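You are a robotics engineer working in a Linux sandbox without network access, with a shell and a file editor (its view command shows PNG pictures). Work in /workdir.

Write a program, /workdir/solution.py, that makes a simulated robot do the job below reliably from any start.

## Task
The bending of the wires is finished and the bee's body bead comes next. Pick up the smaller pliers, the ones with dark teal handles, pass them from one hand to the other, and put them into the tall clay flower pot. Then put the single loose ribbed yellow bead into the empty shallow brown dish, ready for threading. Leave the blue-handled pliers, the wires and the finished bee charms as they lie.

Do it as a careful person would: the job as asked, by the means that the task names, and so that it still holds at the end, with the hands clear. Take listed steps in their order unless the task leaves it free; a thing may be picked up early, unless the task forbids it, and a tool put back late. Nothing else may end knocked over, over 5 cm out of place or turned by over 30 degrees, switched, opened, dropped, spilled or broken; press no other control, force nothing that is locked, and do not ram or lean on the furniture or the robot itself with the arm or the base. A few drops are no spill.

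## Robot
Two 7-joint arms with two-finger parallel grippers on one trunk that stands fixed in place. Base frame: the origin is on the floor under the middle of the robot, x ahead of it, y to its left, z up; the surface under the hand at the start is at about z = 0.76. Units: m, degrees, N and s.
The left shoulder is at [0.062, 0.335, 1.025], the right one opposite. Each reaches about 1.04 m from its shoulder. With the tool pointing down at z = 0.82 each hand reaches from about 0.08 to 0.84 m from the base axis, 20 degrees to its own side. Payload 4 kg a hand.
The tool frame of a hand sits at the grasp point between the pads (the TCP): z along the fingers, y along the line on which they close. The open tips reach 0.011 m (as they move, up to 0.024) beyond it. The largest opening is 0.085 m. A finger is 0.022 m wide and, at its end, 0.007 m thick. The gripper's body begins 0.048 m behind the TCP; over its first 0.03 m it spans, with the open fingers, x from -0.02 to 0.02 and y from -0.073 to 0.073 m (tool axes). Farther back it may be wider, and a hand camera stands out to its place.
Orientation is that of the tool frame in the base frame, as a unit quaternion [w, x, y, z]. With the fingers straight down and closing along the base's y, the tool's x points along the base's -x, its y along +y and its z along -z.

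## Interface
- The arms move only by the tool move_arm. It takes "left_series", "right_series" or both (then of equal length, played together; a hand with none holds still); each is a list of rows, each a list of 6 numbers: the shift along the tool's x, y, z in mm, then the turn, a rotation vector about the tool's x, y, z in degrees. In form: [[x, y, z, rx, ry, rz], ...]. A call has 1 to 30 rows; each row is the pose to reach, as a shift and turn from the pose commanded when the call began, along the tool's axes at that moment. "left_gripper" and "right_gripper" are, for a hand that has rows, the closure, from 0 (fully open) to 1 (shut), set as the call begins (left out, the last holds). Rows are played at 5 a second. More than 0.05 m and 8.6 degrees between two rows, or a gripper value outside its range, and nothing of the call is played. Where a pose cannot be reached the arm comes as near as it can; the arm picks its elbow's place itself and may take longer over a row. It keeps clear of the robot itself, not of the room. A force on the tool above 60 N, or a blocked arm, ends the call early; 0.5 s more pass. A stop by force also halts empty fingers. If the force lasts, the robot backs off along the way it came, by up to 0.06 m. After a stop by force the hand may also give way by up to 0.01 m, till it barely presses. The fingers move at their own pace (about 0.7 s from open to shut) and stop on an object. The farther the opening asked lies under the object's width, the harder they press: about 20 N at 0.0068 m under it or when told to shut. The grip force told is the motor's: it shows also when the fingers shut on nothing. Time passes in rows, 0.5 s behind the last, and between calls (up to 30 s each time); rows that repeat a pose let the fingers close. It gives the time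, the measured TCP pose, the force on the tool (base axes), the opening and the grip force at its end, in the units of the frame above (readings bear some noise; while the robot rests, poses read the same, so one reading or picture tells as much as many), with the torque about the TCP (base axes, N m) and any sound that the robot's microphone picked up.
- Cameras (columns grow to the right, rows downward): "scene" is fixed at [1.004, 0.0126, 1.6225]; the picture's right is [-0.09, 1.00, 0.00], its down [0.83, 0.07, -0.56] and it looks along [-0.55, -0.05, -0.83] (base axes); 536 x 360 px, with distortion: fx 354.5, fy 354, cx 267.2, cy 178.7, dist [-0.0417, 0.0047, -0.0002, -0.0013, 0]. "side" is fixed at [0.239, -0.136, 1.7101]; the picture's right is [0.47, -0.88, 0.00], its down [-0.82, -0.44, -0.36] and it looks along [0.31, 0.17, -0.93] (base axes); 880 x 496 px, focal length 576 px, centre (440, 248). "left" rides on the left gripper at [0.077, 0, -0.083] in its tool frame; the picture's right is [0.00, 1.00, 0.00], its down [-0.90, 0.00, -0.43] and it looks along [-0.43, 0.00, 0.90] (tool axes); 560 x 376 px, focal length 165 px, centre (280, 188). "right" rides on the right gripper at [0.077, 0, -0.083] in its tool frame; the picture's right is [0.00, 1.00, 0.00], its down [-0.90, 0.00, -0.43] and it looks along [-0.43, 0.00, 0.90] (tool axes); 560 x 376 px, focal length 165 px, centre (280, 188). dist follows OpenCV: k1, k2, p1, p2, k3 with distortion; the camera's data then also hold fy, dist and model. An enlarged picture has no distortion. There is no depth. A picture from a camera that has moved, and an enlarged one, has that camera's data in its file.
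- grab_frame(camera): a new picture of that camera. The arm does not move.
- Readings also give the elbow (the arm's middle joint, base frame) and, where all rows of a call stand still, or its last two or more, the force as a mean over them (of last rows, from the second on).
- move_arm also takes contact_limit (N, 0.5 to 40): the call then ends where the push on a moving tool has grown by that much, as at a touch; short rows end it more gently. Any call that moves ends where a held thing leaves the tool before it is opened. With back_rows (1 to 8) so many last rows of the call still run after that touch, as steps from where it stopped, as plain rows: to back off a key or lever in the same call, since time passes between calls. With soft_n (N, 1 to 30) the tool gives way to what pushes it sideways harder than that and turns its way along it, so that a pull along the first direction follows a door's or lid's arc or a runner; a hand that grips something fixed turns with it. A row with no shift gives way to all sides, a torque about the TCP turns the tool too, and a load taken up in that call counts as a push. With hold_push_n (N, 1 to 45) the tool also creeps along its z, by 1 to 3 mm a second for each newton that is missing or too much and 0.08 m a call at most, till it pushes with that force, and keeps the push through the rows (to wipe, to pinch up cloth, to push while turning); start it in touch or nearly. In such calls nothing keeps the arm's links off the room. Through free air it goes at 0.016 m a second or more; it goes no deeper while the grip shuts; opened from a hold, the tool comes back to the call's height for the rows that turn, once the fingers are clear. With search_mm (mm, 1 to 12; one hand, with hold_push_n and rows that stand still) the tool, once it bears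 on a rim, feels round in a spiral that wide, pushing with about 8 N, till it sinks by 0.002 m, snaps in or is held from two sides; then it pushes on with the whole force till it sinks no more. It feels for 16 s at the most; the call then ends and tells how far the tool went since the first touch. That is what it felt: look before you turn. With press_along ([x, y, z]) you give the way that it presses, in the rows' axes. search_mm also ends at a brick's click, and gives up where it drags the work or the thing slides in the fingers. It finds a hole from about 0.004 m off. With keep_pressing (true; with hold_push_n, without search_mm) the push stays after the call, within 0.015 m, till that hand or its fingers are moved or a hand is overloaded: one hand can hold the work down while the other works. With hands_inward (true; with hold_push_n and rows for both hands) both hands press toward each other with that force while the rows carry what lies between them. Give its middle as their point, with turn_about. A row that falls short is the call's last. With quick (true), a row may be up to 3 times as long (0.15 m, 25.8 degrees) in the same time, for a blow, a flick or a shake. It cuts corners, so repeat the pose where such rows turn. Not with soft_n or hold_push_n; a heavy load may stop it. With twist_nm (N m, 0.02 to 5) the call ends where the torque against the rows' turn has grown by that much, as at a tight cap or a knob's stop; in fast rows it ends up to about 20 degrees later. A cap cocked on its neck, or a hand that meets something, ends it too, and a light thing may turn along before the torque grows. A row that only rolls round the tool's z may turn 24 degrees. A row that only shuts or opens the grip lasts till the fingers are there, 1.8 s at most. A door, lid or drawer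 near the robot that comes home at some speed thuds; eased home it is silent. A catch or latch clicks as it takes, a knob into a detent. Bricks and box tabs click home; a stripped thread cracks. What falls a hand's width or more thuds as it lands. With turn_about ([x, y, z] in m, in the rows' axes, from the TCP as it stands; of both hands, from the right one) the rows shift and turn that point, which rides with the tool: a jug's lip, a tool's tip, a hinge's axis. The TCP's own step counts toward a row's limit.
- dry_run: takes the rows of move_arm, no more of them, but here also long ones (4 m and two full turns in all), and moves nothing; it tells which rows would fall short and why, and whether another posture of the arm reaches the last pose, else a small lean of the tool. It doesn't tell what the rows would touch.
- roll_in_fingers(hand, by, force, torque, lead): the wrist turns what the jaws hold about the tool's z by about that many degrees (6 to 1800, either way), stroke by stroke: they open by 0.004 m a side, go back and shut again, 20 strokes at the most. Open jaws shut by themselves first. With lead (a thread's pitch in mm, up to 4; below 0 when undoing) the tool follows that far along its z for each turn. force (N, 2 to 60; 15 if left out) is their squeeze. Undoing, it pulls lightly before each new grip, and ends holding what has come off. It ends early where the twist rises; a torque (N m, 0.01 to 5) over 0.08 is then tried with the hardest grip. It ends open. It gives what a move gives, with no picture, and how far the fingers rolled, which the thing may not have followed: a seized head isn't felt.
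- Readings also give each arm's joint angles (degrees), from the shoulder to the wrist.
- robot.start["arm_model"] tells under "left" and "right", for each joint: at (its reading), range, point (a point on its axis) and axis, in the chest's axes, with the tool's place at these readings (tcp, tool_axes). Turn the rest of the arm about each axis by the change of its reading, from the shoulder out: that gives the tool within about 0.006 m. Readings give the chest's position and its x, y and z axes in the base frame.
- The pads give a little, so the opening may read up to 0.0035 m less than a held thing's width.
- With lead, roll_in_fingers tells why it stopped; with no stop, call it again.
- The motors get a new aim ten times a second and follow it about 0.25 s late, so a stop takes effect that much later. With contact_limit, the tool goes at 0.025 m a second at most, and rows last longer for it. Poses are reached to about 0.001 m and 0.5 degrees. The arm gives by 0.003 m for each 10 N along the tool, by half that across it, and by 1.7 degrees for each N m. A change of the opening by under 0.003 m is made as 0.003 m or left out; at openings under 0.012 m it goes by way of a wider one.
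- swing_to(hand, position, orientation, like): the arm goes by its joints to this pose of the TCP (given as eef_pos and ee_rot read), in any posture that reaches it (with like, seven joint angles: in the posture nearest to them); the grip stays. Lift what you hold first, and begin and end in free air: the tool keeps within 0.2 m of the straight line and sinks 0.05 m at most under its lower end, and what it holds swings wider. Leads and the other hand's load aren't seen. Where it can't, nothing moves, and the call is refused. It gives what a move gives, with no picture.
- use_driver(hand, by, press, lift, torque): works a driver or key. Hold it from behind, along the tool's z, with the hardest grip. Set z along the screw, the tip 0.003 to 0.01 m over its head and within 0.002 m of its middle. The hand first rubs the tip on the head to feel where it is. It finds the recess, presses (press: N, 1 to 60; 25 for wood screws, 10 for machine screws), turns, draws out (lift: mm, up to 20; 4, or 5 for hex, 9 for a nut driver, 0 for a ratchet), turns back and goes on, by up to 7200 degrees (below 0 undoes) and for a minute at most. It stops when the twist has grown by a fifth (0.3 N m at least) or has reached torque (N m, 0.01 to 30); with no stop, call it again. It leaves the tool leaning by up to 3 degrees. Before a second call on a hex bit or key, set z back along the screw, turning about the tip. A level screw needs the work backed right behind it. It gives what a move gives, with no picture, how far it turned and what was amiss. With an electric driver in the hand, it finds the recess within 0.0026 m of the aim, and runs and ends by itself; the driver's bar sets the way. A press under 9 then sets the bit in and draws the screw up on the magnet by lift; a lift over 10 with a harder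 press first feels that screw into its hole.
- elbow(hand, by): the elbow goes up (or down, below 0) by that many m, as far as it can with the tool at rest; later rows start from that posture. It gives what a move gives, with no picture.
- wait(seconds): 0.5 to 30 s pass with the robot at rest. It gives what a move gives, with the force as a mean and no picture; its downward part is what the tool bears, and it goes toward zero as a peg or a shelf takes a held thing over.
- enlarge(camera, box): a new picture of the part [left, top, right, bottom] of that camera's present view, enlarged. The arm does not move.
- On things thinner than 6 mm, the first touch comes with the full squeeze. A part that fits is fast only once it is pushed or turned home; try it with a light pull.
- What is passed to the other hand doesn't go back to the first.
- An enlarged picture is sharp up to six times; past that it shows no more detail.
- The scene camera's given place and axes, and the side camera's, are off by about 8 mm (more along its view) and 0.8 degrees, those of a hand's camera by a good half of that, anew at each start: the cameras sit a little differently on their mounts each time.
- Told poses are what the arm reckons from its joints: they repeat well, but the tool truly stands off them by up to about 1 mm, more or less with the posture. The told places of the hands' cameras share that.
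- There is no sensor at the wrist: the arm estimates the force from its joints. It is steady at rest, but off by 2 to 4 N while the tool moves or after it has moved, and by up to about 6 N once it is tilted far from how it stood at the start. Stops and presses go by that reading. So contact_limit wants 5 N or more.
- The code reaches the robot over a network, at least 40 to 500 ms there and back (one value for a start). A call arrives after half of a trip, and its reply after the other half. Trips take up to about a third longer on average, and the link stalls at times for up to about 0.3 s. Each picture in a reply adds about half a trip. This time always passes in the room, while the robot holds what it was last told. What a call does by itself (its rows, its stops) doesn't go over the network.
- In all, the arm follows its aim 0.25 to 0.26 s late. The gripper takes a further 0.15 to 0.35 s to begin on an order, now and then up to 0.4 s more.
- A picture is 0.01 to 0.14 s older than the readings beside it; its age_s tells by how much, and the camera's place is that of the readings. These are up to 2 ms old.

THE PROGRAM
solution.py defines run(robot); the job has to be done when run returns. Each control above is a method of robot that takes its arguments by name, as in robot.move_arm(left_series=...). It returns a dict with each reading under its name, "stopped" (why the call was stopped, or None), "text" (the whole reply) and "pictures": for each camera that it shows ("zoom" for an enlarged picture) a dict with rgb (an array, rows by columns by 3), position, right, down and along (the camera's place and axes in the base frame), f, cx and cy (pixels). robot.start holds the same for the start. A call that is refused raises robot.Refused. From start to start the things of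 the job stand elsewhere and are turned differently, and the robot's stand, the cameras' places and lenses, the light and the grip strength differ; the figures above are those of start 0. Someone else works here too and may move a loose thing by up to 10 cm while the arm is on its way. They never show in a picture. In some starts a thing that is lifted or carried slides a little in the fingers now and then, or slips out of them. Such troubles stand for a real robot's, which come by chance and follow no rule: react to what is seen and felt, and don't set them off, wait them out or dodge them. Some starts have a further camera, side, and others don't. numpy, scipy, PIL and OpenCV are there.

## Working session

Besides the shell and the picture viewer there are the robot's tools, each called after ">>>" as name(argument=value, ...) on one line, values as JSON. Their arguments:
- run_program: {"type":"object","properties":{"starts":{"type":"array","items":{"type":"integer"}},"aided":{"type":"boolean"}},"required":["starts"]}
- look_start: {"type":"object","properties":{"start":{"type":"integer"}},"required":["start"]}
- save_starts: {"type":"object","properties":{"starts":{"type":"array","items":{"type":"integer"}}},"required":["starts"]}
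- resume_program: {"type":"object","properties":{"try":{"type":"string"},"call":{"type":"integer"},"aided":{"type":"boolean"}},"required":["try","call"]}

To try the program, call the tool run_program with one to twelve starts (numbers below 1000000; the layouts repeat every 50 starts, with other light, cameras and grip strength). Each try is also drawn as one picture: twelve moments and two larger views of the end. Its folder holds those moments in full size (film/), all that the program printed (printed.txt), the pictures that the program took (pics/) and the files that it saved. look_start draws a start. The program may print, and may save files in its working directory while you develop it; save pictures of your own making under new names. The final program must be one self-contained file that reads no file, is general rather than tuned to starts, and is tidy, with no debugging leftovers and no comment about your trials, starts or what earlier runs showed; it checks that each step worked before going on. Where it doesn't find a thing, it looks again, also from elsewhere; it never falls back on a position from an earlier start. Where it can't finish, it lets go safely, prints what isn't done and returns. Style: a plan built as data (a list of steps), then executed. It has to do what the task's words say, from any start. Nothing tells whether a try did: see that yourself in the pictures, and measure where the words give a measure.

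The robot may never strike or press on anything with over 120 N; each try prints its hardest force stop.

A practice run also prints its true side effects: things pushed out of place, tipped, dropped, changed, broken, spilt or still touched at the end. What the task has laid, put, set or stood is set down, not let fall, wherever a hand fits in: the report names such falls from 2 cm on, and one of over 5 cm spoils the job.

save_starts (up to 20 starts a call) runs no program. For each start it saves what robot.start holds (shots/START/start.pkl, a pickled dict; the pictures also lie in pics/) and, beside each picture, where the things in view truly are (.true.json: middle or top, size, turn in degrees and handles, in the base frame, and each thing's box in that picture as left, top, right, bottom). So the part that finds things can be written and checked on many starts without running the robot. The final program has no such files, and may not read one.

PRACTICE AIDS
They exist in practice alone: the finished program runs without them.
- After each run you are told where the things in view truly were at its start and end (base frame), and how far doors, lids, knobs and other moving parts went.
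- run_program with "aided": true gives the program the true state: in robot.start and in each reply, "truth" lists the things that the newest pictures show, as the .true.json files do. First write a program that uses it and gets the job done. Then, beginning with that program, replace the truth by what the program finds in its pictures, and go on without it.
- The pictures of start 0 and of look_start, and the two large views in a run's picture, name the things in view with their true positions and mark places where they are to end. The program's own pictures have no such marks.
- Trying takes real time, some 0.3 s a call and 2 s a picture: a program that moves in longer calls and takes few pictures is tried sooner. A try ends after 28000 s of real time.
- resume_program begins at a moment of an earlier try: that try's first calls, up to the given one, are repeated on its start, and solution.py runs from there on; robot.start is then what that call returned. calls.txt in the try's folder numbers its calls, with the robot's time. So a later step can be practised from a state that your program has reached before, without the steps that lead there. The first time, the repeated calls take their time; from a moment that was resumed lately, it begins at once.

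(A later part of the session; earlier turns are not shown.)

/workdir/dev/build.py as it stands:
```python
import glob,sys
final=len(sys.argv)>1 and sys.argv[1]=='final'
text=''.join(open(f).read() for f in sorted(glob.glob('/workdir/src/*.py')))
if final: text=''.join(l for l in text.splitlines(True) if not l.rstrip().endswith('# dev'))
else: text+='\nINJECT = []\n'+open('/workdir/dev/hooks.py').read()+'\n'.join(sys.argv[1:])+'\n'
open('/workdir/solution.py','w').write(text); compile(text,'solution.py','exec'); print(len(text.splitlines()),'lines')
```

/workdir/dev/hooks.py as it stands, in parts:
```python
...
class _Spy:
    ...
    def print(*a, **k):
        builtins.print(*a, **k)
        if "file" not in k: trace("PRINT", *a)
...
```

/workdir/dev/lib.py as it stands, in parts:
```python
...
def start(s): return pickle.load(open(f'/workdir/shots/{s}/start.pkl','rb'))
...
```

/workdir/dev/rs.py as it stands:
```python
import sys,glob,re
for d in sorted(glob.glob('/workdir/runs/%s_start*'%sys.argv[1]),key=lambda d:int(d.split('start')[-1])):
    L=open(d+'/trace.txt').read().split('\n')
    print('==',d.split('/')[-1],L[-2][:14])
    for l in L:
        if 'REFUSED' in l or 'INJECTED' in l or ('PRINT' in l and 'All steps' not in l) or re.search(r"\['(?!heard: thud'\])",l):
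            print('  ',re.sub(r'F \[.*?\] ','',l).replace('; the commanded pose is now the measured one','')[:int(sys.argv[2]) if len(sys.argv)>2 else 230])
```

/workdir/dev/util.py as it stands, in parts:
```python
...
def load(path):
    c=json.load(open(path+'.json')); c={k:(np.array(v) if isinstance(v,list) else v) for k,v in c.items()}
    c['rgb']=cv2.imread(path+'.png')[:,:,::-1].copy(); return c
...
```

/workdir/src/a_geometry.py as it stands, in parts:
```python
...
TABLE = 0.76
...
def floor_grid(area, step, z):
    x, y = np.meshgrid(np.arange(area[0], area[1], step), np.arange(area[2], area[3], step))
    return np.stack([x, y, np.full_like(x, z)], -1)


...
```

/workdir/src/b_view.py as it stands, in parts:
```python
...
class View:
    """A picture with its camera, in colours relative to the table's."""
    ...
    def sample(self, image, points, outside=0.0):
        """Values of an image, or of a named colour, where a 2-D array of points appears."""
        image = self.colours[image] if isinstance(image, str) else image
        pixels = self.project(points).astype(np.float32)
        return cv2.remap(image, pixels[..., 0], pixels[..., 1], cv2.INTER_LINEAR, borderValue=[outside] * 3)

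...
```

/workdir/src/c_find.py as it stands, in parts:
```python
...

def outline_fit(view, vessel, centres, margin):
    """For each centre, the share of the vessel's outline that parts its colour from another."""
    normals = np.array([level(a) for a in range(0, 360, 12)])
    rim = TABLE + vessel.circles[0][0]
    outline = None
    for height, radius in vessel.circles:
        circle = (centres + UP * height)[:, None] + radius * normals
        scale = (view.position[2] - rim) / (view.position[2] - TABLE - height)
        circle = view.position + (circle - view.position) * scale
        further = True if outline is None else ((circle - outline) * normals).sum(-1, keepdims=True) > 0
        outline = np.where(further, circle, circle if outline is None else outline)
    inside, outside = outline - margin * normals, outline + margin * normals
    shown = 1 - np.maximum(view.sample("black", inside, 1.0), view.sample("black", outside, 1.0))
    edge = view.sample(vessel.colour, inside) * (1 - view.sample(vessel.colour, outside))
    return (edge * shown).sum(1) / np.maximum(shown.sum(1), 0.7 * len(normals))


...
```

>>> run_program(starts=[22,24,27,30,41,48], aided=true)

```text
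start 22: the program ran to its end; ended at 211 s after 97 calls; force stops 0; side effects: none; picture: runs/014_start22/film.png
truly, at the start (base frame, m): round nose pliers middle [0.728, -0.245, 0.764], turned 28.0 degrees; clay plant pot middle [0.621, 0.241, 0.816], turned -64.0 degrees; ribbed bead middle [0.876, -0.071, 0.766], turned 99.0 degrees; bead dish middle [0.608, -0.066, 0.771], turned 154.0 degrees
truly, at the end (base frame, m): round nose pliers middle [0.629, 0.259, 0.825], turned -130.0 degrees; clay plant pot middle [0.621, 0.241, 0.816], turned -64.0 degrees; ribbed bead middle [0.606, -0.067, 0.77], turned 27.0 degrees; bead dish middle [0.608, -0.066, 0.771], turned 154.0 degrees; pliers handle middle [0.602, 0.266, 0.84], turned to 22.6 degrees (shut 0.0, open 23.0); order card middle [0.5, -0.618, 0.76], turned -2.0 degrees; rubber stamp middle [0.605, -0.622, 0.799], turned -10.0 degrees; vise jaw middle [0.429, 0.77, 0.824], slid to 0.01 (shut 0.0, open 0.03); wing dish middle [0.755, 0.525, 0.771], turned -90.0 degrees
truly, parts that move: vise jaw slides from 0 (shut) to 30 (open) mm: 10 at the start, 10 to 10 on the way, 10 at the end; pliers handle turns from 0 (shut) to 23 (open) degrees: 22.6 at the start, -0 to 22.6 on the way, 22.6 at the end; stock drawer slides from 0 (shut) to 320 (open) mm: 0 at the start, 0 to 0 on the way, 0 at the end; pliers handle turns from 0 (shut) to 23 (open) degrees: 22.6 at the start, 22.6 to 22.6 on the way, 22.6 at the end; pliers handle turns from 0 (shut) to 34 (open) degrees: 0 at the start, 0 to 0 on the way, 0 at the end; pliers handle turns from 0 (shut) to 23 (open) degrees: 22.6 at the start, 22.6 to 22.6 on the way, 22.6 at the end; pliers handle turns from 0 (shut)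 to 23 (open) degrees: 22.6 at the start, 22.6 to 22.6 on the way, 22.6 at the end; pliers handle turns from 0 (shut) to 23 (open) degrees: 22.6 at the start, 22.6 to 22.6 on the way, 22.6 at the end
put the pliers into the pot: it slipped out of the left hand
put the bead into the dish: it slipped out of the right hand
All steps are done.
t=210 calls=97

start 24: the program ran to its end; ended at 687 s after 383 calls; force stops 0; side effects: round pliers on the floor; picture: runs/014_start24/film.png
truly, at the start (base frame, m): round nose pliers middle [0.806, -0.217, 0.764], turned 169.0 degrees; clay plant pot middle [0.683, 0.043, 0.816], turned -133.0 degrees; ribbed bead middle [0.89, -0.089, 0.766], turned 105.0 degrees; bead dish middle [0.594, -0.144, 0.771], turned 73.0 degrees
truly, at the end (base frame, m): clay plant pot middle [0.683, 0.043, 0.816], turned -133.0 degrees; ribbed bead middle [0.89, -0.089, 0.766], turned 105.0 degrees; bead dish middle [0.594, -0.144, 0.771], turned 73.0 degrees; order card middle [0.55, -0.618, 0.76], turned -2.0 degrees; rubber stamp middle [0.655, -0.622, 0.799], turned -10.0 degrees; vise jaw middle [0.479, 0.77, 0.824], slid to 0.01 (shut 0.0, open 0.03); vise crank middle [0.428, 0.77, 0.792], turned to 900.0 degrees (shut 0.0, open 2690.0)
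truly, parts that move: vise jaw slides from 0 (shut) to 30 (open) mm: 10 at the start, 10 to 10 on the way, 10 at the end; vise crank turns from 0 (shut) to 2690 (open) degrees: 900 at the start, 900 to 900 on the way, 900 at the end; pliers handle turns from 0 (shut) to 23 (open) degrees: 22.6 at the start, -0 to 22.6 on the way, 22.6 at the end; stock drawer slides from 0 (shut) to 320 (open) mm: 0 at the start, 0 to 0 on the way, 0 at the end; pliers handle turns from 0 (shut) to 23 (open) degrees: 22.6 at the start, 22.6 to 22.6 on the way, 22.6 at the end; pliers handle turns from 0 (shut) to 34 (open) degrees: 0 at the start, 0 to 0 on the way, 0 at the end; pliers handle turns from 0 (shut) to 23 (open) degrees: -0 at the start, -0 to -0 on the way, -0 at the end; pliers handle turns from 0 (shut) to 23 (open) degrees: 22.6 at the start, 22.6 to 22.6 on the way, 22.6 at the end
pass the pliers to the other hand: it slipped out of the right hand
pass the pliers to the other hand: it slipped out of the right hand
put the pliers into the pot: it slipped out of the left hand
pick up the teal pliers: the teal pliers could not be found
pick up the teal pliers: the teal pliers could not be found
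pick up the teal pliers: the teal pliers could not be found
pick up the teal pliers: the teal pliers could not be found
pick up the teal pliers: the teal pliers could not be found
pick up the teal pliers: the teal pliers could not be found
pick up the teal pliers: the teal pliers could not be found
pick up the teal pliers: the teal pliers could not be found
pick up the teal pliers: the teal pliers could not be found
pick up the teal pliers: the teal pliers could not be found
pick up the teal pliers: the teal pliers could not be found
Not done: pick up the teal pliers; put the pliers into the pot; pick up the loose bead; put the bead into the dish
t=687 calls=383

start 27: the program ran to its end; ended at 182 s after 96 calls; force stops 0; side effects: none; picture: runs/014_start27/film.png
truly, at the start (base frame, m): round nose pliers middle [0.725, -0.076, 0.764], turned -158.0 degrees; clay plant pot middle [0.63, 0.315, 0.816], turned 23.0 degrees; ribbed bead middle [0.892, -0.081, 0.766], turned 35.0 degrees; bead dish middle [0.534, -0.179, 0.771], turned 52.0 degrees
truly, at the end (base frame, m): round nose pliers middle [0.639, 0.324, 0.819], turned -85.0 degrees; clay plant pot middle [0.63, 0.315, 0.816], turned 23.0 degrees; ribbed bead middle [0.534, -0.177, 0.77], turned 18.0 degrees; bead dish middle [0.534, -0.179, 0.771], turned 52.0 degrees; pliers handle middle [0.61, 0.318, 0.83], turned to 22.6 degrees (shut 0.0, open 23.0); order card middle [0.5, -0.618, 0.76], turned -2.0 degrees; rubber stamp middle [0.605, -0.622, 0.799], turned -10.0 degrees; vise jaw middle [0.429, 0.77, 0.824], slid to 0.01 (shut 0.0, open 0.03); pair of wings middle [0.736, 0.524, 0.765], turned -87.0 degrees; wing dish middle [0.755, 0.525, 0.771], turned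 -90.0 degrees; pair of wings middle [0.755, 0.527, 0.765], turned -94.0 degrees
truly, parts that move: vise jaw slides from 0 (shut) to 30 (open) mm: 10 at the start, 10 to 10 on the way, 10 at the end; pliers handle turns from 0 (shut) to 23 (open) degrees: 22.6 at the start, 22.6 to 22.6 on the way, 22.6 at the end; pliers handle turns from 0 (shut) to 34 (open) degrees: 0 at the start, 0 to 0 on the way, 0 at the end; stock drawer slides from 0 (shut) to 320 (open) mm: 0 at the start, 0 to 0 on the way, 0 at the end; pliers handle turns from 0 (shut) to 23 (open) degrees: -0 at the start, -0 to -0 on the way, -0 at the end; pliers handle turns from 0 (shut) to 23 (open) degrees: -0 at the start, -0 to -0 on the way, -0 at the end; pliers handle turns from 0 (shut) to 23 (open) degrees: -0 at the start, -0 to -0 on the way, -0 at the end; pliers handle turns from 0 (shut) to 23 (open) degrees: 22.6 at the start, 22.6 to 22.6 on the way, 22.6 at the end
put the pliers into the pot: it slipped out of the left hand
put the bead into the dish: it slipped out of the right hand
All steps are done.
t=182 calls=96

start 30: the program ran to its end; ended at 205 s after 110 calls; force stops 0; side effects: none; picture: runs/014_start30/film.png
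truly, at the start (base frame, m): round nose pliers middle [0.713, -0.028, 0.764], turned -92.0 degrees; clay plant pot middle [0.582, -0.074, 0.816], turned 129.0 degrees; ribbed bead middle [0.851, -0.267, 0.766], turned 23.0 degrees; bead dish middle [0.631, -0.27, 0.771], turned -179.0 degrees; order card middle [0.5, -0.618, 0.76], turned -2.0 degrees
truly, at the end (base frame, m): round nose pliers middle [0.569, -0.082, 0.823], turned 38.0 degrees; clay plant pot middle [0.582, -0.074, 0.816], turned 129.0 degrees; ribbed bead middle [0.63, -0.271, 0.77], turned 4.0 degrees; bead dish middle [0.631, -0.27, 0.771], turned -179.0 degrees; order card middle [0.5, -0.618, 0.76], turned -2.0 degrees; rubber stamp middle [0.605, -0.622, 0.799], turned -10.0 degrees; pliers handle middle [0.593, -0.099, 0.836], turned to 22.6 degrees (shut 0.0, open 23.0); vise jaw middle [0.429, 0.77, 0.824], slid to 0.01 (shut 0.0, open 0.03); pair of wings middle [0.736, 0.524, 0.765], turned -87.0 degrees; wing dish middle [0.755, 0.525, 0.771], turned -90.0 degrees; pair of wings middle [0.755, 0.527, 0.765], turned -94.0 degrees
truly, parts that move: vise jaw slides from 0 (shut) to 30 (open) mm: 10 at the start, 10 to 10 on the way, 10 at the end; pliers handle turns from 0 (shut) to 23 (open) degrees: 22.6 at the start, 22.6 to 22.6 on the way, 22.6 at the end; pliers handle turns from 0 (shut) to 34 (open) degrees: 0 at the start, 0 to 0 on the way, 0 at the end; stock drawer slides from 0 (shut) to 320 (open) mm: 0 at the start, 0 to 0 on the way, 0 at the end; pliers handle turns from 0 (shut) to 23 (open) degrees: -0 at the start, -0 to -0 on the way, -0 at the end; pliers handle turns from 0 (shut) to 23 (open) degrees: -0 at the start, -0 to -0 on the way, -0 at the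 end; pliers handle turns from 0 (shut) to 23 (open) degrees: -0 at the start, -0 to -0 on the way, -0 at the end; pliers handle turns from 0 (shut) to 23 (open) degrees: 22.6 at the start, 22.6 to 22.6 on the way, 22.6 at the end
put the pliers into the pot: it slipped out of the left hand
put the bead into the dish: it slipped out of the right hand
All steps are done.
t=205 calls=110

start 41: the program ran to its end; ended at 217 s after 98 calls; force stops 0; side effects: none; picture: runs/014_start41/film.png
truly, at the start (base frame, m): round nose pliers middle [0.752, -0.077, 0.764], turned 13.0 degrees; clay plant pot middle [0.668, 0.203, 0.816], turned 89.0 degrees; ribbed bead middle [0.695, -0.178, 0.766], turned 162.0 degrees; bead dish middle [0.642, 0.065, 0.771], turned -81.0 degrees
truly, at the end (base frame, m): round nose pliers middle [0.675, 0.185, 0.823], turned 56.0 degrees; clay plant pot middle [0.668, 0.203, 0.816], turned 89.0 degrees; ribbed bead middle [0.638, 0.074, 0.77], turned -125.0 degrees; bead dish middle [0.642, 0.065, 0.771], turned -81.0 degrees; order card middle [0.5, -0.568, 0.76], turned -2.0 degrees; rubber stamp middle [0.605, -0.572, 0.799], turned -10.0 degrees; pliers handle middle [0.649, 0.202, 0.831], turned to 22.6 degrees (shut 0.0, open 23.0); ink pad middle [0.575, -0.685, 0.768], turned -90.0 degrees; pair of wings middle [0.736, 0.574, 0.765], turned -87.0 degrees
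truly, parts that move: pliers handle turns from 0 (shut) to 23 (open) degrees: 22.6 at the start, 22.6 to 22.6 on the way, 22.6 at the end; pliers handle turns from 0 (shut) to 34 (open) degrees: 0 at the start, 0 to 0 on the way, 0 at the end; stock drawer slides from 0 (shut) to 320 (open) mm: 0 at the start, 0 to 0 on the way, 0 at the end; pliers handle turns from 0 (shut) to 23 (open) degrees: -0 at the start, -0 to -0 on the way, -0 at the end; pliers handle turns from 0 (shut) to 23 (open) degrees: -0 at the start, -0 to -0 on the way, -0 at the end; pliers handle turns from 0 (shut) to 23 (open) degrees: -0 at the start, -0 to -0 on the way, -0 at the end; pliers handle turns from 0 (shut) to 23 (open) degrees: 22.6 at the start, 22.6 to 22.6 on the way, 22.6 at the end; pliers handle turns from 0 (shut) to 23 (open) degrees: 22.6 at the start, 22.6 to 22.6 on the way, 22.6 at the end
put the pliers into the pot: it slipped out of the left hand
put the bead into the dish: it slipped out of the right hand
All steps are done.
t=217 calls=98

start 48: the program ran to its end; ended at 234 s after 93 calls; force stops 0; side effects: none; picture: runs/014_start48/film.png
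truly, at the start (base frame, m): round nose pliers middle [0.731, -0.192, 0.764], turned 39.0 degrees; clay plant pot middle [0.571, 0.349, 0.816], turned 19.0 degrees; ribbed bead middle [0.773, 0.106, 0.766], turned 37.0 degrees; bead dish middle [0.543, -0.11, 0.771], turned 101.0 degrees; order card middle [0.45, -0.618, 0.76], turned -2.0 degrees
truly, at the end (base frame, m): round nose pliers middle [0.555, 0.336, 0.825], turned 14.0 degrees; clay plant pot middle [0.571, 0.349, 0.816], turned 19.0 degrees; ribbed bead middle [0.544, -0.112, 0.77], turned 137.0 degrees; bead dish middle [0.543, -0.11, 0.771], turned 101.0 degrees; pliers handle middle [0.575, 0.316, 0.841], turned to 22.6 degrees (shut 0.0, open 23.0); rubber stamp middle [0.555, -0.622, 0.799], turned -10.0 degrees; order card middle [0.45, -0.618, 0.76], turned -2.0 degrees; pair of wings middle [0.686, 0.524, 0.765], turned -87.0 degrees; wing dish middle [0.705, 0.525, 0.771], turned -90.0 degrees; pair of wings middle [0.705, 0.527, 0.765], turned -94.0 degrees; pair of wings middle [0.724, 0.525, 0.765], turned -84.0 degrees; bee charm middle [0.719, -0.377, 0.765], turned -55.0 degrees; bee charm middle [0.726, -0.519, 0.765], turned -42.0 degrees; vise jaw middle [0.379, 0.77, 0.824], slid to 0.01 (shut 0.0, open 0.03); ink pad middle [0.525, -0.735, 0.768], turned -90.0 degrees
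truly, parts that move: vise jaw slides from 0 (shut) to 30 (open) mm: 10 at the start, 10 to 10 on the way, 10 at the end; pliers handle turns from 0 (shut) to 23 (open) degrees: 22.6 at the start, 22.6 to 22.6 on the way, 22.6 at the end; pliers handle turns from 0 (shut) to 34 (open) degrees: 0 at the start, 0 to 0 on the way, 0 at the end; stock drawer slides from 0 (shut) to 320 (open) mm: 0 at the start, 0 to 0 on the way, 0 at the end; pliers handle turns from 0 (shut) to 23 (open) degrees: -0 at the start, -0 to -0 on the way, -0 at the end; pliers handle turns from 0 (shut) to 23 (open) degrees: -0 at the start, -0 to -0 on the way, -0 at the end; pliers handle turns from 0 (shut) to 23 (open) degrees: -0 at the start, -0 to -0 on the way, -0 at the end; pliers handle turns from 0 (shut) to 23 (open) degrees: 22.6 at the start, 22.6 to 22.6 on the way, 22.6 at the end
put the pliers into the pot: it slipped out of the left hand
put the bead into the dish: it slipped out of the right hand
All steps are done.
t=234 calls=93
```

```bash
cd /workdir && grep -n -E "grasp|gripped|STEP|PRINT|thud|INJECT|carry|teal pliers \[0|held pliers|taken" runs/014_start24/trace.txt | cut -c1-240 | head -60; python3 dev/rs.py 014 170 | grep -v "could not be found" | head -60
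```

```text
1:[   0.0 #0] STEP look the table over
17:[  18.5 #7] STEP pick up the teal pliers
25:[  22.4 #10] grasp right Site(point=array([0., 0., 0.]), along=0.0, width=0.0145, cost=0.0) 12 0.0425 0 -12.0 0.32269900943979823
33:[  32.5 #15] gripped 0.0145 [-0.0002  0.0006  0.0005]
34:[  32.5 #15] STEP pass the pliers to the other hand
35:[  32.5 #15] carry [ 0.779 -0.125  0.943]
36:[  34.5 #16]   . move_arm right 11 [0.7816, -0.2208, 0.8997] o 0.0 F [-0.2, 4.1, -0.1] [13, 59, 7, 37, 0, 73, -33] ['heard: thud', 'stopped in row 5 (right hand): the held thing left the tool; the commanded pose is now the measured one']
38:[  35.8 #17] PRINT pass the pliers to the other hand: it slipped out of the right hand
40:[  37.8 #18] STEP pick up the teal pliers
53:[  46.3 #25] grasp right Site(point=array([0., 0., 0.]), along=0.0, width=0.0145, cost=0.0) 6 0.0425 0 -6.000000000000001 0.2703882481699981
61:[  56.4 #30] gripped 0.0147 [-0.0009  0.0003  0.0003]
62:[  56.4 #30] STEP pass the pliers to the other hand
63:[  56.4 #30] carry [ 0.719 -0.095  0.945]
64:[  58.6 #31]   . move_arm right 14 [0.7526, -0.2056, 0.9399] o 0.0 F [0.6, 2.0, -1.2] [12, 58, 5, 31, -2, 85, -30] ['heard: thud', 'stopped in row 7 (right hand): the held thing left the tool; the commanded pose is now the measured one']
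66:[  59.9 #32] PRINT pass the pliers to the other hand: it slipped out of the right hand
68:[  62.1 #33] STEP pick up the teal pliers
80:[  69.0 #39] grasp right Site(point=array([0., 0., 0.]), along=0.0, width=0.0145, cost=0.0) 0 0.0425 0 0.0 0.24012360992508122
88:[  78.4 #44] gripped 0.0147 [ 0.0003 -0.0001 -0.0002]
89:[  78.4 #44] STEP pass the pliers to the other hand
90:[  78.4 #44] carry [0.509 0.135 0.945]
94:[  86.9 #47]     held pliers [0.4991 0.1494 0.9373] -58 1.0 hinge [ 3. -1. -0.] handle [-56.   0.   1.] half [-32. -11.   1.] axis [0.02 0.04 1.  ] now -0.0
97:[  88.8 #49]     held pliers [0.4993 0.1497 0.9369] -57 1.0 hinge [ 2. -1.  0.] handle [-56.   0.   1.] half [-32. -11.   1.] axis [0.02 0.02 1.  ] now -0.0
101:[  95.5 #52] taken 0.0097 0.0147
102:[  97.7 #53]   . move_arm right 5 [0.5074, 0.1331, 0.9457] o 0.0432 F [-0.7, 2.0, -0.9] [14, 58, -18, 62, -47, 75, -66] ['heard: thud']
105:[ 103.3 #55] STEP put the pliers into the pot
109:[ 103.3 #56] carry [0.68  0.075 1.04 ]
110:[ 103.3 #59] INJECTED drop at [0.5359, 0.1648, 1.0417]
112:[ 111.4 #60] PRINT put the pliers into the pot: it slipped out of the left hand
114:[ 113.7 #61] STEP pick up the teal pliers
161:[ 167.8 #92] PRINT pick up the teal pliers: the teal pliers could not be found
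162:[ 167.8 #92] STEP pick up the teal pliers
204:[ 222.2 #121] PRINT pick up the teal pliers: the teal pliers could not be found
205:[ 222.2 #121] STEP pick up the teal pliers
220:[ 238.4 #131]     teal pliers [0.8597 0.4825 0.7644] -48 0.0 
248:[ 272.4 #150] PRINT pick up the teal pliers: the teal pliers could not be found
249:[ 272.4 #150] STEP pick up the teal pliers
264:[ 289.4 #160]     teal pliers [0.8365 0.4684 0.7644] -72 0.0 
292:[ 324.7 #179] PRINT pick up the teal pliers: the teal pliers could not be found
293:[ 324.7 #179] STEP pick up the teal pliers
308:[ 341.0 #189]     teal pliers [0.8365 0.4684 0.7644] -72 0.0 
336:[ 375.9 #208] PRINT pick up the teal pliers: the teal pliers could not be found
337:[ 375.9 #208] STEP pick up the teal pliers
352:[ 391.6 #218]     teal pliers [0.8385 0.4684 0.7644] -72 0.0 
380:[ 426.9 #237] PRINT pick up the teal pliers: the teal pliers could not be found
381:[ 426.9 #237] STEP pick up the teal pliers
396:[ 442.6 #247]     teal pliers [0.8385 0.4684 0.7644] -72 0.0 
424:[ 477.4 #266] PRINT pick up the teal pliers: the teal pliers could not be found
425:[ 477.4 #266] STEP pick up the teal pliers
440:[ 493.9 #276]     teal pliers [0.8597 0.4825 0.7644] -48 0.0 
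468:[ 527.8 #295] PRINT pick up the teal pliers: the teal pliers could not be found
469:[ 527.8 #295] STEP pick up the teal pliers
484:[ 543.9 #305]     teal pliers [0.8385 0.4684 0.7644] -72 0.0 
512:[ 578.2 #324] PRINT pick up the teal pliers: the teal pliers could not be found
513:[ 578.2 #324] STEP pick up the teal pliers
528:[ 595.5 #334]     teal pliers [0.8758 0.5051 0.7646] -22 0.45555555555555555 
556:[ 633.0 #353] PRINT pick up the teal pliers: the teal pliers could not be found
557:[ 633.0 #353] STEP pick up the teal pliers
572:[ 649.4 #363]     teal pliers [0.8385 0.4684 0.7644] -72 0.0 
600:[ 684.3 #382] PRINT pick up the teal pliers: the teal pliers could not be found
602:[ 687.4 #383] PRINT Not done: pick up the teal pliers; put the pliers into the pot; pick up the loose bead; put the bead into the dish
== 014_start22 [ 210.4 #97] P
   [  59.5 #25]   . move_arm right 4 [0.516, -0.2545, 0.9841] o 0.0436 [-24, 70, -56, 44, 1, 118, -62] ['right hand out of reach, approached as far as the arm can: row 4 (ro
   [  63.3 #29] INJECTED drop at [0.473, -0.0499, 1.0478]
   [  72.3 #30] PRINT put the pliers into the pot: it slipped out of the left hand
   [ 156.5 #71] INJECTED drop at [0.7819, -0.0702, 0.9411]
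   [ 165.1 #72] PRINT put the bead into the dish: it slipped out of the right hand
== 014_start24 [ 687.4 #383] 
   [  34.5 #16]   . move_arm right 11 [0.7816, -0.2208, 0.8997] o 0.0 [13, 59, 7, 37, 0, 73, -33] ['heard: thud', 'stopped in row 5 (right hand): the held thing left the too
   [  35.8 #17] PRINT pass the pliers to the other hand: it slipped out of the right hand
   [  58.6 #31]   . move_arm right 14 [0.7526, -0.2056, 0.9399] o 0.0 [12, 58, 5, 31, -2, 85, -30] ['heard: thud', 'stopped in row 7 (right hand): the held thing left the to
   [  59.9 #32] PRINT pass the pliers to the other hand: it slipped out of the right hand
   [ 103.3 #59] INJECTED drop at [0.5359, 0.1648, 1.0417]
   [ 111.4 #60] PRINT put the pliers into the pot: it slipped out of the left hand
   [ 687.4 #383] PRINT Not done: pick up the teal pliers; put the pliers into the pot; pick up the loose bead; put the bead into the dish
== 014_start27 [ 182.3 #96] P
   [  55.5 #30] INJECTED drop at [0.5951, 0.1412, 1.0381]
   [  63.0 #31] PRINT put the pliers into the pot: it slipped out of the left hand
   [ 132.6 #70] INJECTED drop at [0.7479, -0.1871, 0.9414]
   [ 141.4 #71] PRINT put the bead into the dish: it slipped out of the right hand
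== 014_start30 [ 205.3 #110] 
   [  55.0 #31] INJECTED drop at [0.6148, 0.1377, 1.0398]
   [  62.2 #32] PRINT put the pliers into the pot: it slipped out of the left hand
   [ 158.7 #84] INJECTED drop at [0.8052, -0.2443, 0.94]
   [ 166.9 #85] PRINT put the bead into the dish: it slipped out of the right hand
== 014_start41 [ 217.4 #98] P
   [  65.9 #30] INJECTED drop at [0.5634, -0.0504, 1.0388]
   [  73.8 #31] PRINT put the pliers into the pot: it slipped out of the left hand
   [ 155.1 #71] INJECTED drop at [0.6501, -0.1147, 0.9423]
   [ 164.9 #72] PRINT put the bead into the dish: it slipped out of the right hand
== 014_start48 [ 233.7 #93] P
   [  65.1 #25]   . move_arm right 4 [0.6421, 0.0232, 0.9985] o 0.0428 [11, 77, -18, 2, -37, 111, -88] ['right hand out of reach, approached as far as the arm can: row 4 (ro
   [  69.8 #30] INJECTED drop at [0.5855, 0.1945, 1.0403]
   [  79.8 #31] PRINT put the pliers into the pot: it slipped out of the left hand
   [ 169.4 #69] INJECTED drop at [0.6191, 0.0556, 0.9423]
   [ 180.8 #70] PRINT put the bead into the dish: it slipped out of the right hand
```

View /workdir/runs/014_start24/film.png

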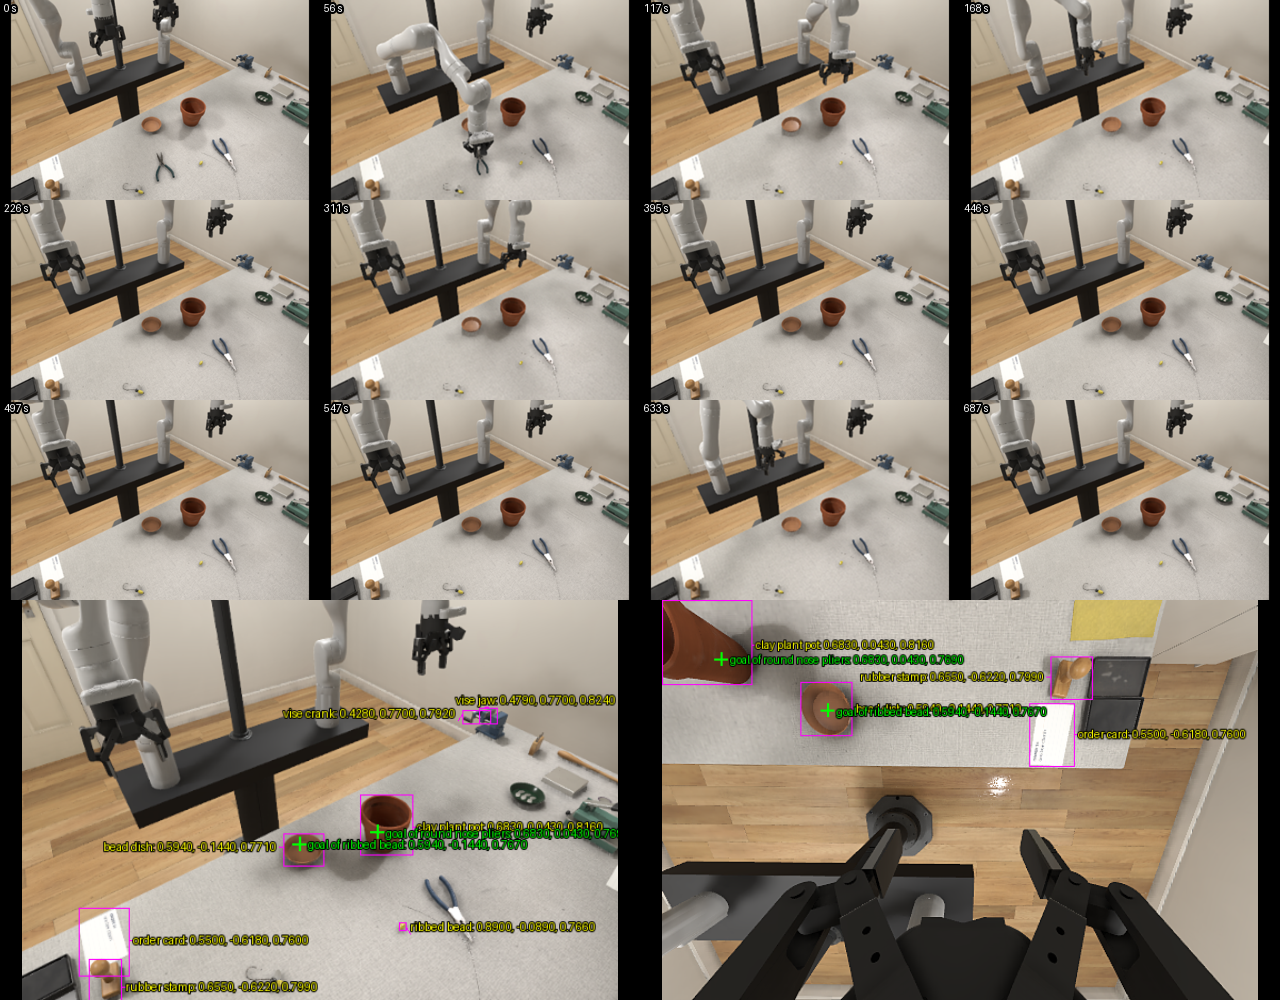

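```bash
cd /workdir && cat dev/lib.py | head -50; cat >> src/c_find.py <<'EOF'
EOF
python3 - <<'EOF'
def sub(f,a,b):
    s=open(f).read(); assert s.count(a)==1,(f,a,s.count(a)); open(f,'w').write(s.replace(a,b))
sub('/workdir/src/c_find.py','''def outline_fit(''','''def table_edge(views):
    """The x at which the grey table begins in front of the robot."""
    grid = floor_grid((0.05, 0.75, -0.35, 0.35), 0.01, TABLE)
    grey = np.mean([view.sample("grey", grid, 0.5) for view in views], (0, 1))
    return float(grid[0, np.argmax(np.convolve(grey, [1] * 6 + [-1] * 6, "valid")) + 6, 0])


def outline_fit(''')
EOF
python3 dev/build.py && cat > dev/t_edge.py <<'EOF'
import sys,pickle,json,glob
sys.path.insert(0,'/workdir'); import solution as S, numpy as np
for n in range(50):
    st=pickle.load(open('/workdir/shots/%d/start.pkl'%n,'rb'))
    T={}
    for f in glob.glob('/workdir/shots/%d/**/*.true.json'%n,recursive=True):
        j=json.load(open(f)); j=j if isinstance(j,list) else j.get('things',j)
        for t in j: T.setdefault(t['name'],t)
    V={k:S.View(p) for k,p in st['pictures'].items()}
    ref=T['long nose pliers']['centre'][0] if 'long nose pliers' in T else np.nan
    e=[S.table_edge([V[k]]) if k in V else np.nan for k in ('scene','side','left','right')]
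    a=S.table_edge(list(V.values())); f=S.table_edge([V[k] for k in ('scene','side') if k in V])
    print(n,'blue %.3f'%ref,np.round(np.array(e)-ref,2),'fixed %.2f all %.2f'%(f-ref,a-ref),'edge %.2f'%a,'pot %.2f dish %.2f bead %.2f pliers %.2f'%tuple(T[k]['centre'][0]-a for k in('clay plant pot','bead dish','ribbed bead','round nose pliers')))
EOF
python3 dev/t_edge.py
```

```text
import glob,sys,pickle,json
sys.path.insert(0,'/workdir/dev')
for _f in sorted(glob.glob('/workdir/src/*.py')): exec(compile(open(_f).read(),_f,'exec'))
from truth import truth,pliers_pose
from mont import mont
from util import load
def start(s): return pickle.load(open(f'/workdir/shots/{s}/start.pkl','rb'))
def tool_of(d,h):
    w,x,y,z=d[h+'_ee_rot']; return Pose(d[h+'_eef_pos'],Rotation.from_quat([x,y,z,w]).as_matrix())
1508 lines
0 blue nan [nan nan nan nan] fixed nan all nan edge 0.38 pot 0.18 dish 0.13 bead 0.43 pliers 0.33
1 blue nan [nan nan nan nan] fixed nan all nan edge 0.43 pot 0.20 dish 0.16 bead 0.41 pliers 0.33
2 blue nan [nan nan nan nan] fixed nan all nan edge 0.38 pot 0.17 dish 0.18 bead 0.30 pliers 0.58
3 blue nan [nan nan nan nan] fixed nan all nan edge 0.38 pot 0.12 dish 0.05 bead 0.33 pliers 0.60
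4 blue nan [nan nan nan nan] fixed nan all nan edge 0.43 pot 0.14 dish 0.13 bead 0.31 pliers 0.30
5 blue nan [nan nan nan nan] fixed nan all nan edge 0.47 pot 0.24 dish 0.07 bead 0.29 pliers 0.34
6 blue nan [nan nan nan nan] fixed nan all nan edge 0.47 pot 0.06 dish 0.18 bead 0.27 pliers 0.35
7 blue 0.621 [-0.42 -0.44 -0.43 -0.43] fixed -0.42 all -0.43 edge 0.19 pot 0.24 dish 0.08 bead 0.28 pliers 0.61
8 blue nan [nan nan nan nan] fixed nan all nan edge 0.43 pot 0.12 dish 0.10 bead 0.44 pliers 0.30
9 blue nan [nan nan nan nan] fixed nan all nan edge 0.43 pot 0.26 dish 0.08 bead 0.41 pliers 0.32
10 blue nan [nan nan nan nan] fixed nan all nan edge 0.42 pot 0.06 dish 0.22 bead 0.39 pliers 0.29
11 blue nan [nan nan nan nan] fixed nan all nan edge 0.43 pot 0.25 dish 0.11 bead 0.27 pliers 0.42
12 blue nan [nan nan nan nan] fixed nan all nan edge 0.47 pot 0.10 dish 0.10 bead 0.31 pliers 0.44
13 blue nan [nan nan nan nan] fixed nan all nan edge 0.23 pot 0.10 dish 0.26 bead 0.48 pliers 0.56
14 blue nan [nan nan nan nan] fixed nan all nan edge 0.38 pot 0.14 dish 0.06 bead 0.27 pliers 0.48
15 blue nan [nan nan nan nan] fixed nan all nan edge 0.38 pot 0.18 dish 0.17 bead 0.36 pliers 0.32
16 blue nan [nan nan nan nan] fixed nan all nan edge 0.42 pot 0.24 dish 0.13 bead 0.33 pliers 0.51
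17 blue nan [nan nan nan nan] fixed nan all nan edge 0.38 pot 0.06 dish 0.09 bead 0.30 pliers 0.38
18 blue nan [nan nan nan nan] fixed nan all nan edge 0.47 pot 0.07 dish 0.08 bead 0.28 pliers 0.45
19 blue nan [nan nan nan nan] fixed nan all nan edge 0.43 pot 0.13 dish 0.15 bead 0.36 pliers 0.55
20 blue nan [nan nan nan nan] fixed nan all nan edge 0.44 pot 0.17 dish 0.11 bead 0.31 pliers 0.41
21 blue nan [nan nan nan nan] fixed nan all nan edge 0.37 pot 0.13 dish 0.10 bead 0.29 pliers 0.47
22 blue nan [nan nan nan nan] fixed nan all nan edge 0.43 pot 0.19 dish 0.18 bead 0.45 pliers 0.30
23 blue nan [nan nan nan nan] fixed nan all nan edge 0.47 pot 0.18 dish 0.18 bead 0.40 pliers 0.39
24 blue nan [nan nan nan nan] fixed nan all nan edge 0.47 pot 0.21 dish 0.12 bead 0.42 pliers 0.34
25 blue nan [nan nan nan nan] fixed nan all nan edge 0.38 pot 0.16 dish 0.05 bead 0.33 pliers 0.35
26 blue nan [nan nan nan nan] fixed nan all nan edge 0.43 pot 0.13 dish 0.05 bead 0.29 pliers 0.28
27 blue nan [nan nan nan nan] fixed nan all nan edge 0.43 pot 0.20 dish 0.10 bead 0.46 pliers 0.29
28 blue nan [nan nan nan nan] fixed nan all nan edge 0.38 pot 0.20 dish 0.20 bead 0.29 pliers 0.56
29 blue 0.621 [-0.43 -0.43 -0.43 -0.43] fixed -0.43 all -0.43 edge 0.19 pot 0.19 dish 0.19 bead 0.25 pliers 0.62
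30 blue nan [nan nan nan nan] fixed nan all nan edge 0.43 pot 0.15 dish 0.20 bead 0.42 pliers 0.28
31 blue nan [nan nan nan nan] fixed nan all nan edge 0.43 pot 0.24 dish 0.09 bead 0.36 pliers 0.27
32 blue nan [nan nan nan nan] fixed nan all nan edge 0.41 pot 0.20 dish 0.09 bead 0.33 pliers 0.56
33 blue nan [nan nan nan nan] fixed nan all nan edge 0.38 pot 0.08 dish 0.18 bead 0.27 pliers 0.62
34 blue nan [nan nan nan nan] fixed nan all nan edge 0.43 pot 0.10 dish 0.21 bead 0.38 pliers 0.50
35 blue nan [nan nan nan nan] fixed nan all nan edge 0.39 pot 0.11 dish 0.21 bead 0.30 pliers 0.56
36 blue nan [nan nan nan nan] fixed nan all nan edge 0.47 pot 0.26 dish 0.07 bead 0.30 pliers 0.39
37 blue nan [nan nan nan nan] fixed nan all nan edge 0.43 pot 0.24 dish 0.08 bead 0.38 pliers 0.39
38 blue nan [nan nan nan nan] fixed nan all nan edge 0.47 pot 0.08 dish 0.16 bead 0.36 pliers 0.36
39 blue nan [nan nan nan nan] fixed nan all nan edge 0.42 pot 0.25 dish 0.15 bead 0.31 pliers 0.37
40 blue nan [nan nan nan nan] fixed nan all nan edge 0.47 pot 0.22 dish 0.19 bead 0.37 pliers 0.47
41 blue nan [nan nan nan nan] fixed nan all nan edge 0.42 pot 0.25 dish 0.22 bead 0.27 pliers 0.33
42 blue nan [nan nan nan nan] fixed nan all nan edge 0.43 pot 0.18 dish 0.16 bead 0.34 pliers 0.55
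43 blue nan [nan nan nan nan] fixed nan all nan edge 0.43 pot 0.23 dish 0.10 bead 0.43 pliers 0.32
44 blue 0.671 [-0.43 -0.44 -0.43 -0.43] fixed -0.44 all -0.43 edge 0.24 pot 0.10 dish 0.14 bead 0.33 pliers 0.60
45 blue nan [nan nan nan nan] fixed nan all nan edge 0.38 pot 0.08 dish 0.11 bead 0.37 pliers 0.48
46 blue nan [nan nan nan nan] fixed nan all nan edge 0.29 pot 0.13 dish 0.08 bead 0.30 pliers 0.56
47 blue nan [nan nan nan nan] fixed nan all nan edge 0.48 pot 0.22 dish 0.12 bead 0.29 pliers 0.30
48 blue nan [nan nan nan nan] fixed nan all nan edge 0.38 pot 0.19 dish 0.16 bead 0.39 pliers 0.35
49 blue nan [nan nan nan nan] fixed nan all nan edge 0.42 pot 0.19 dish 0.12 bead 0.43 pliers 0.48
```

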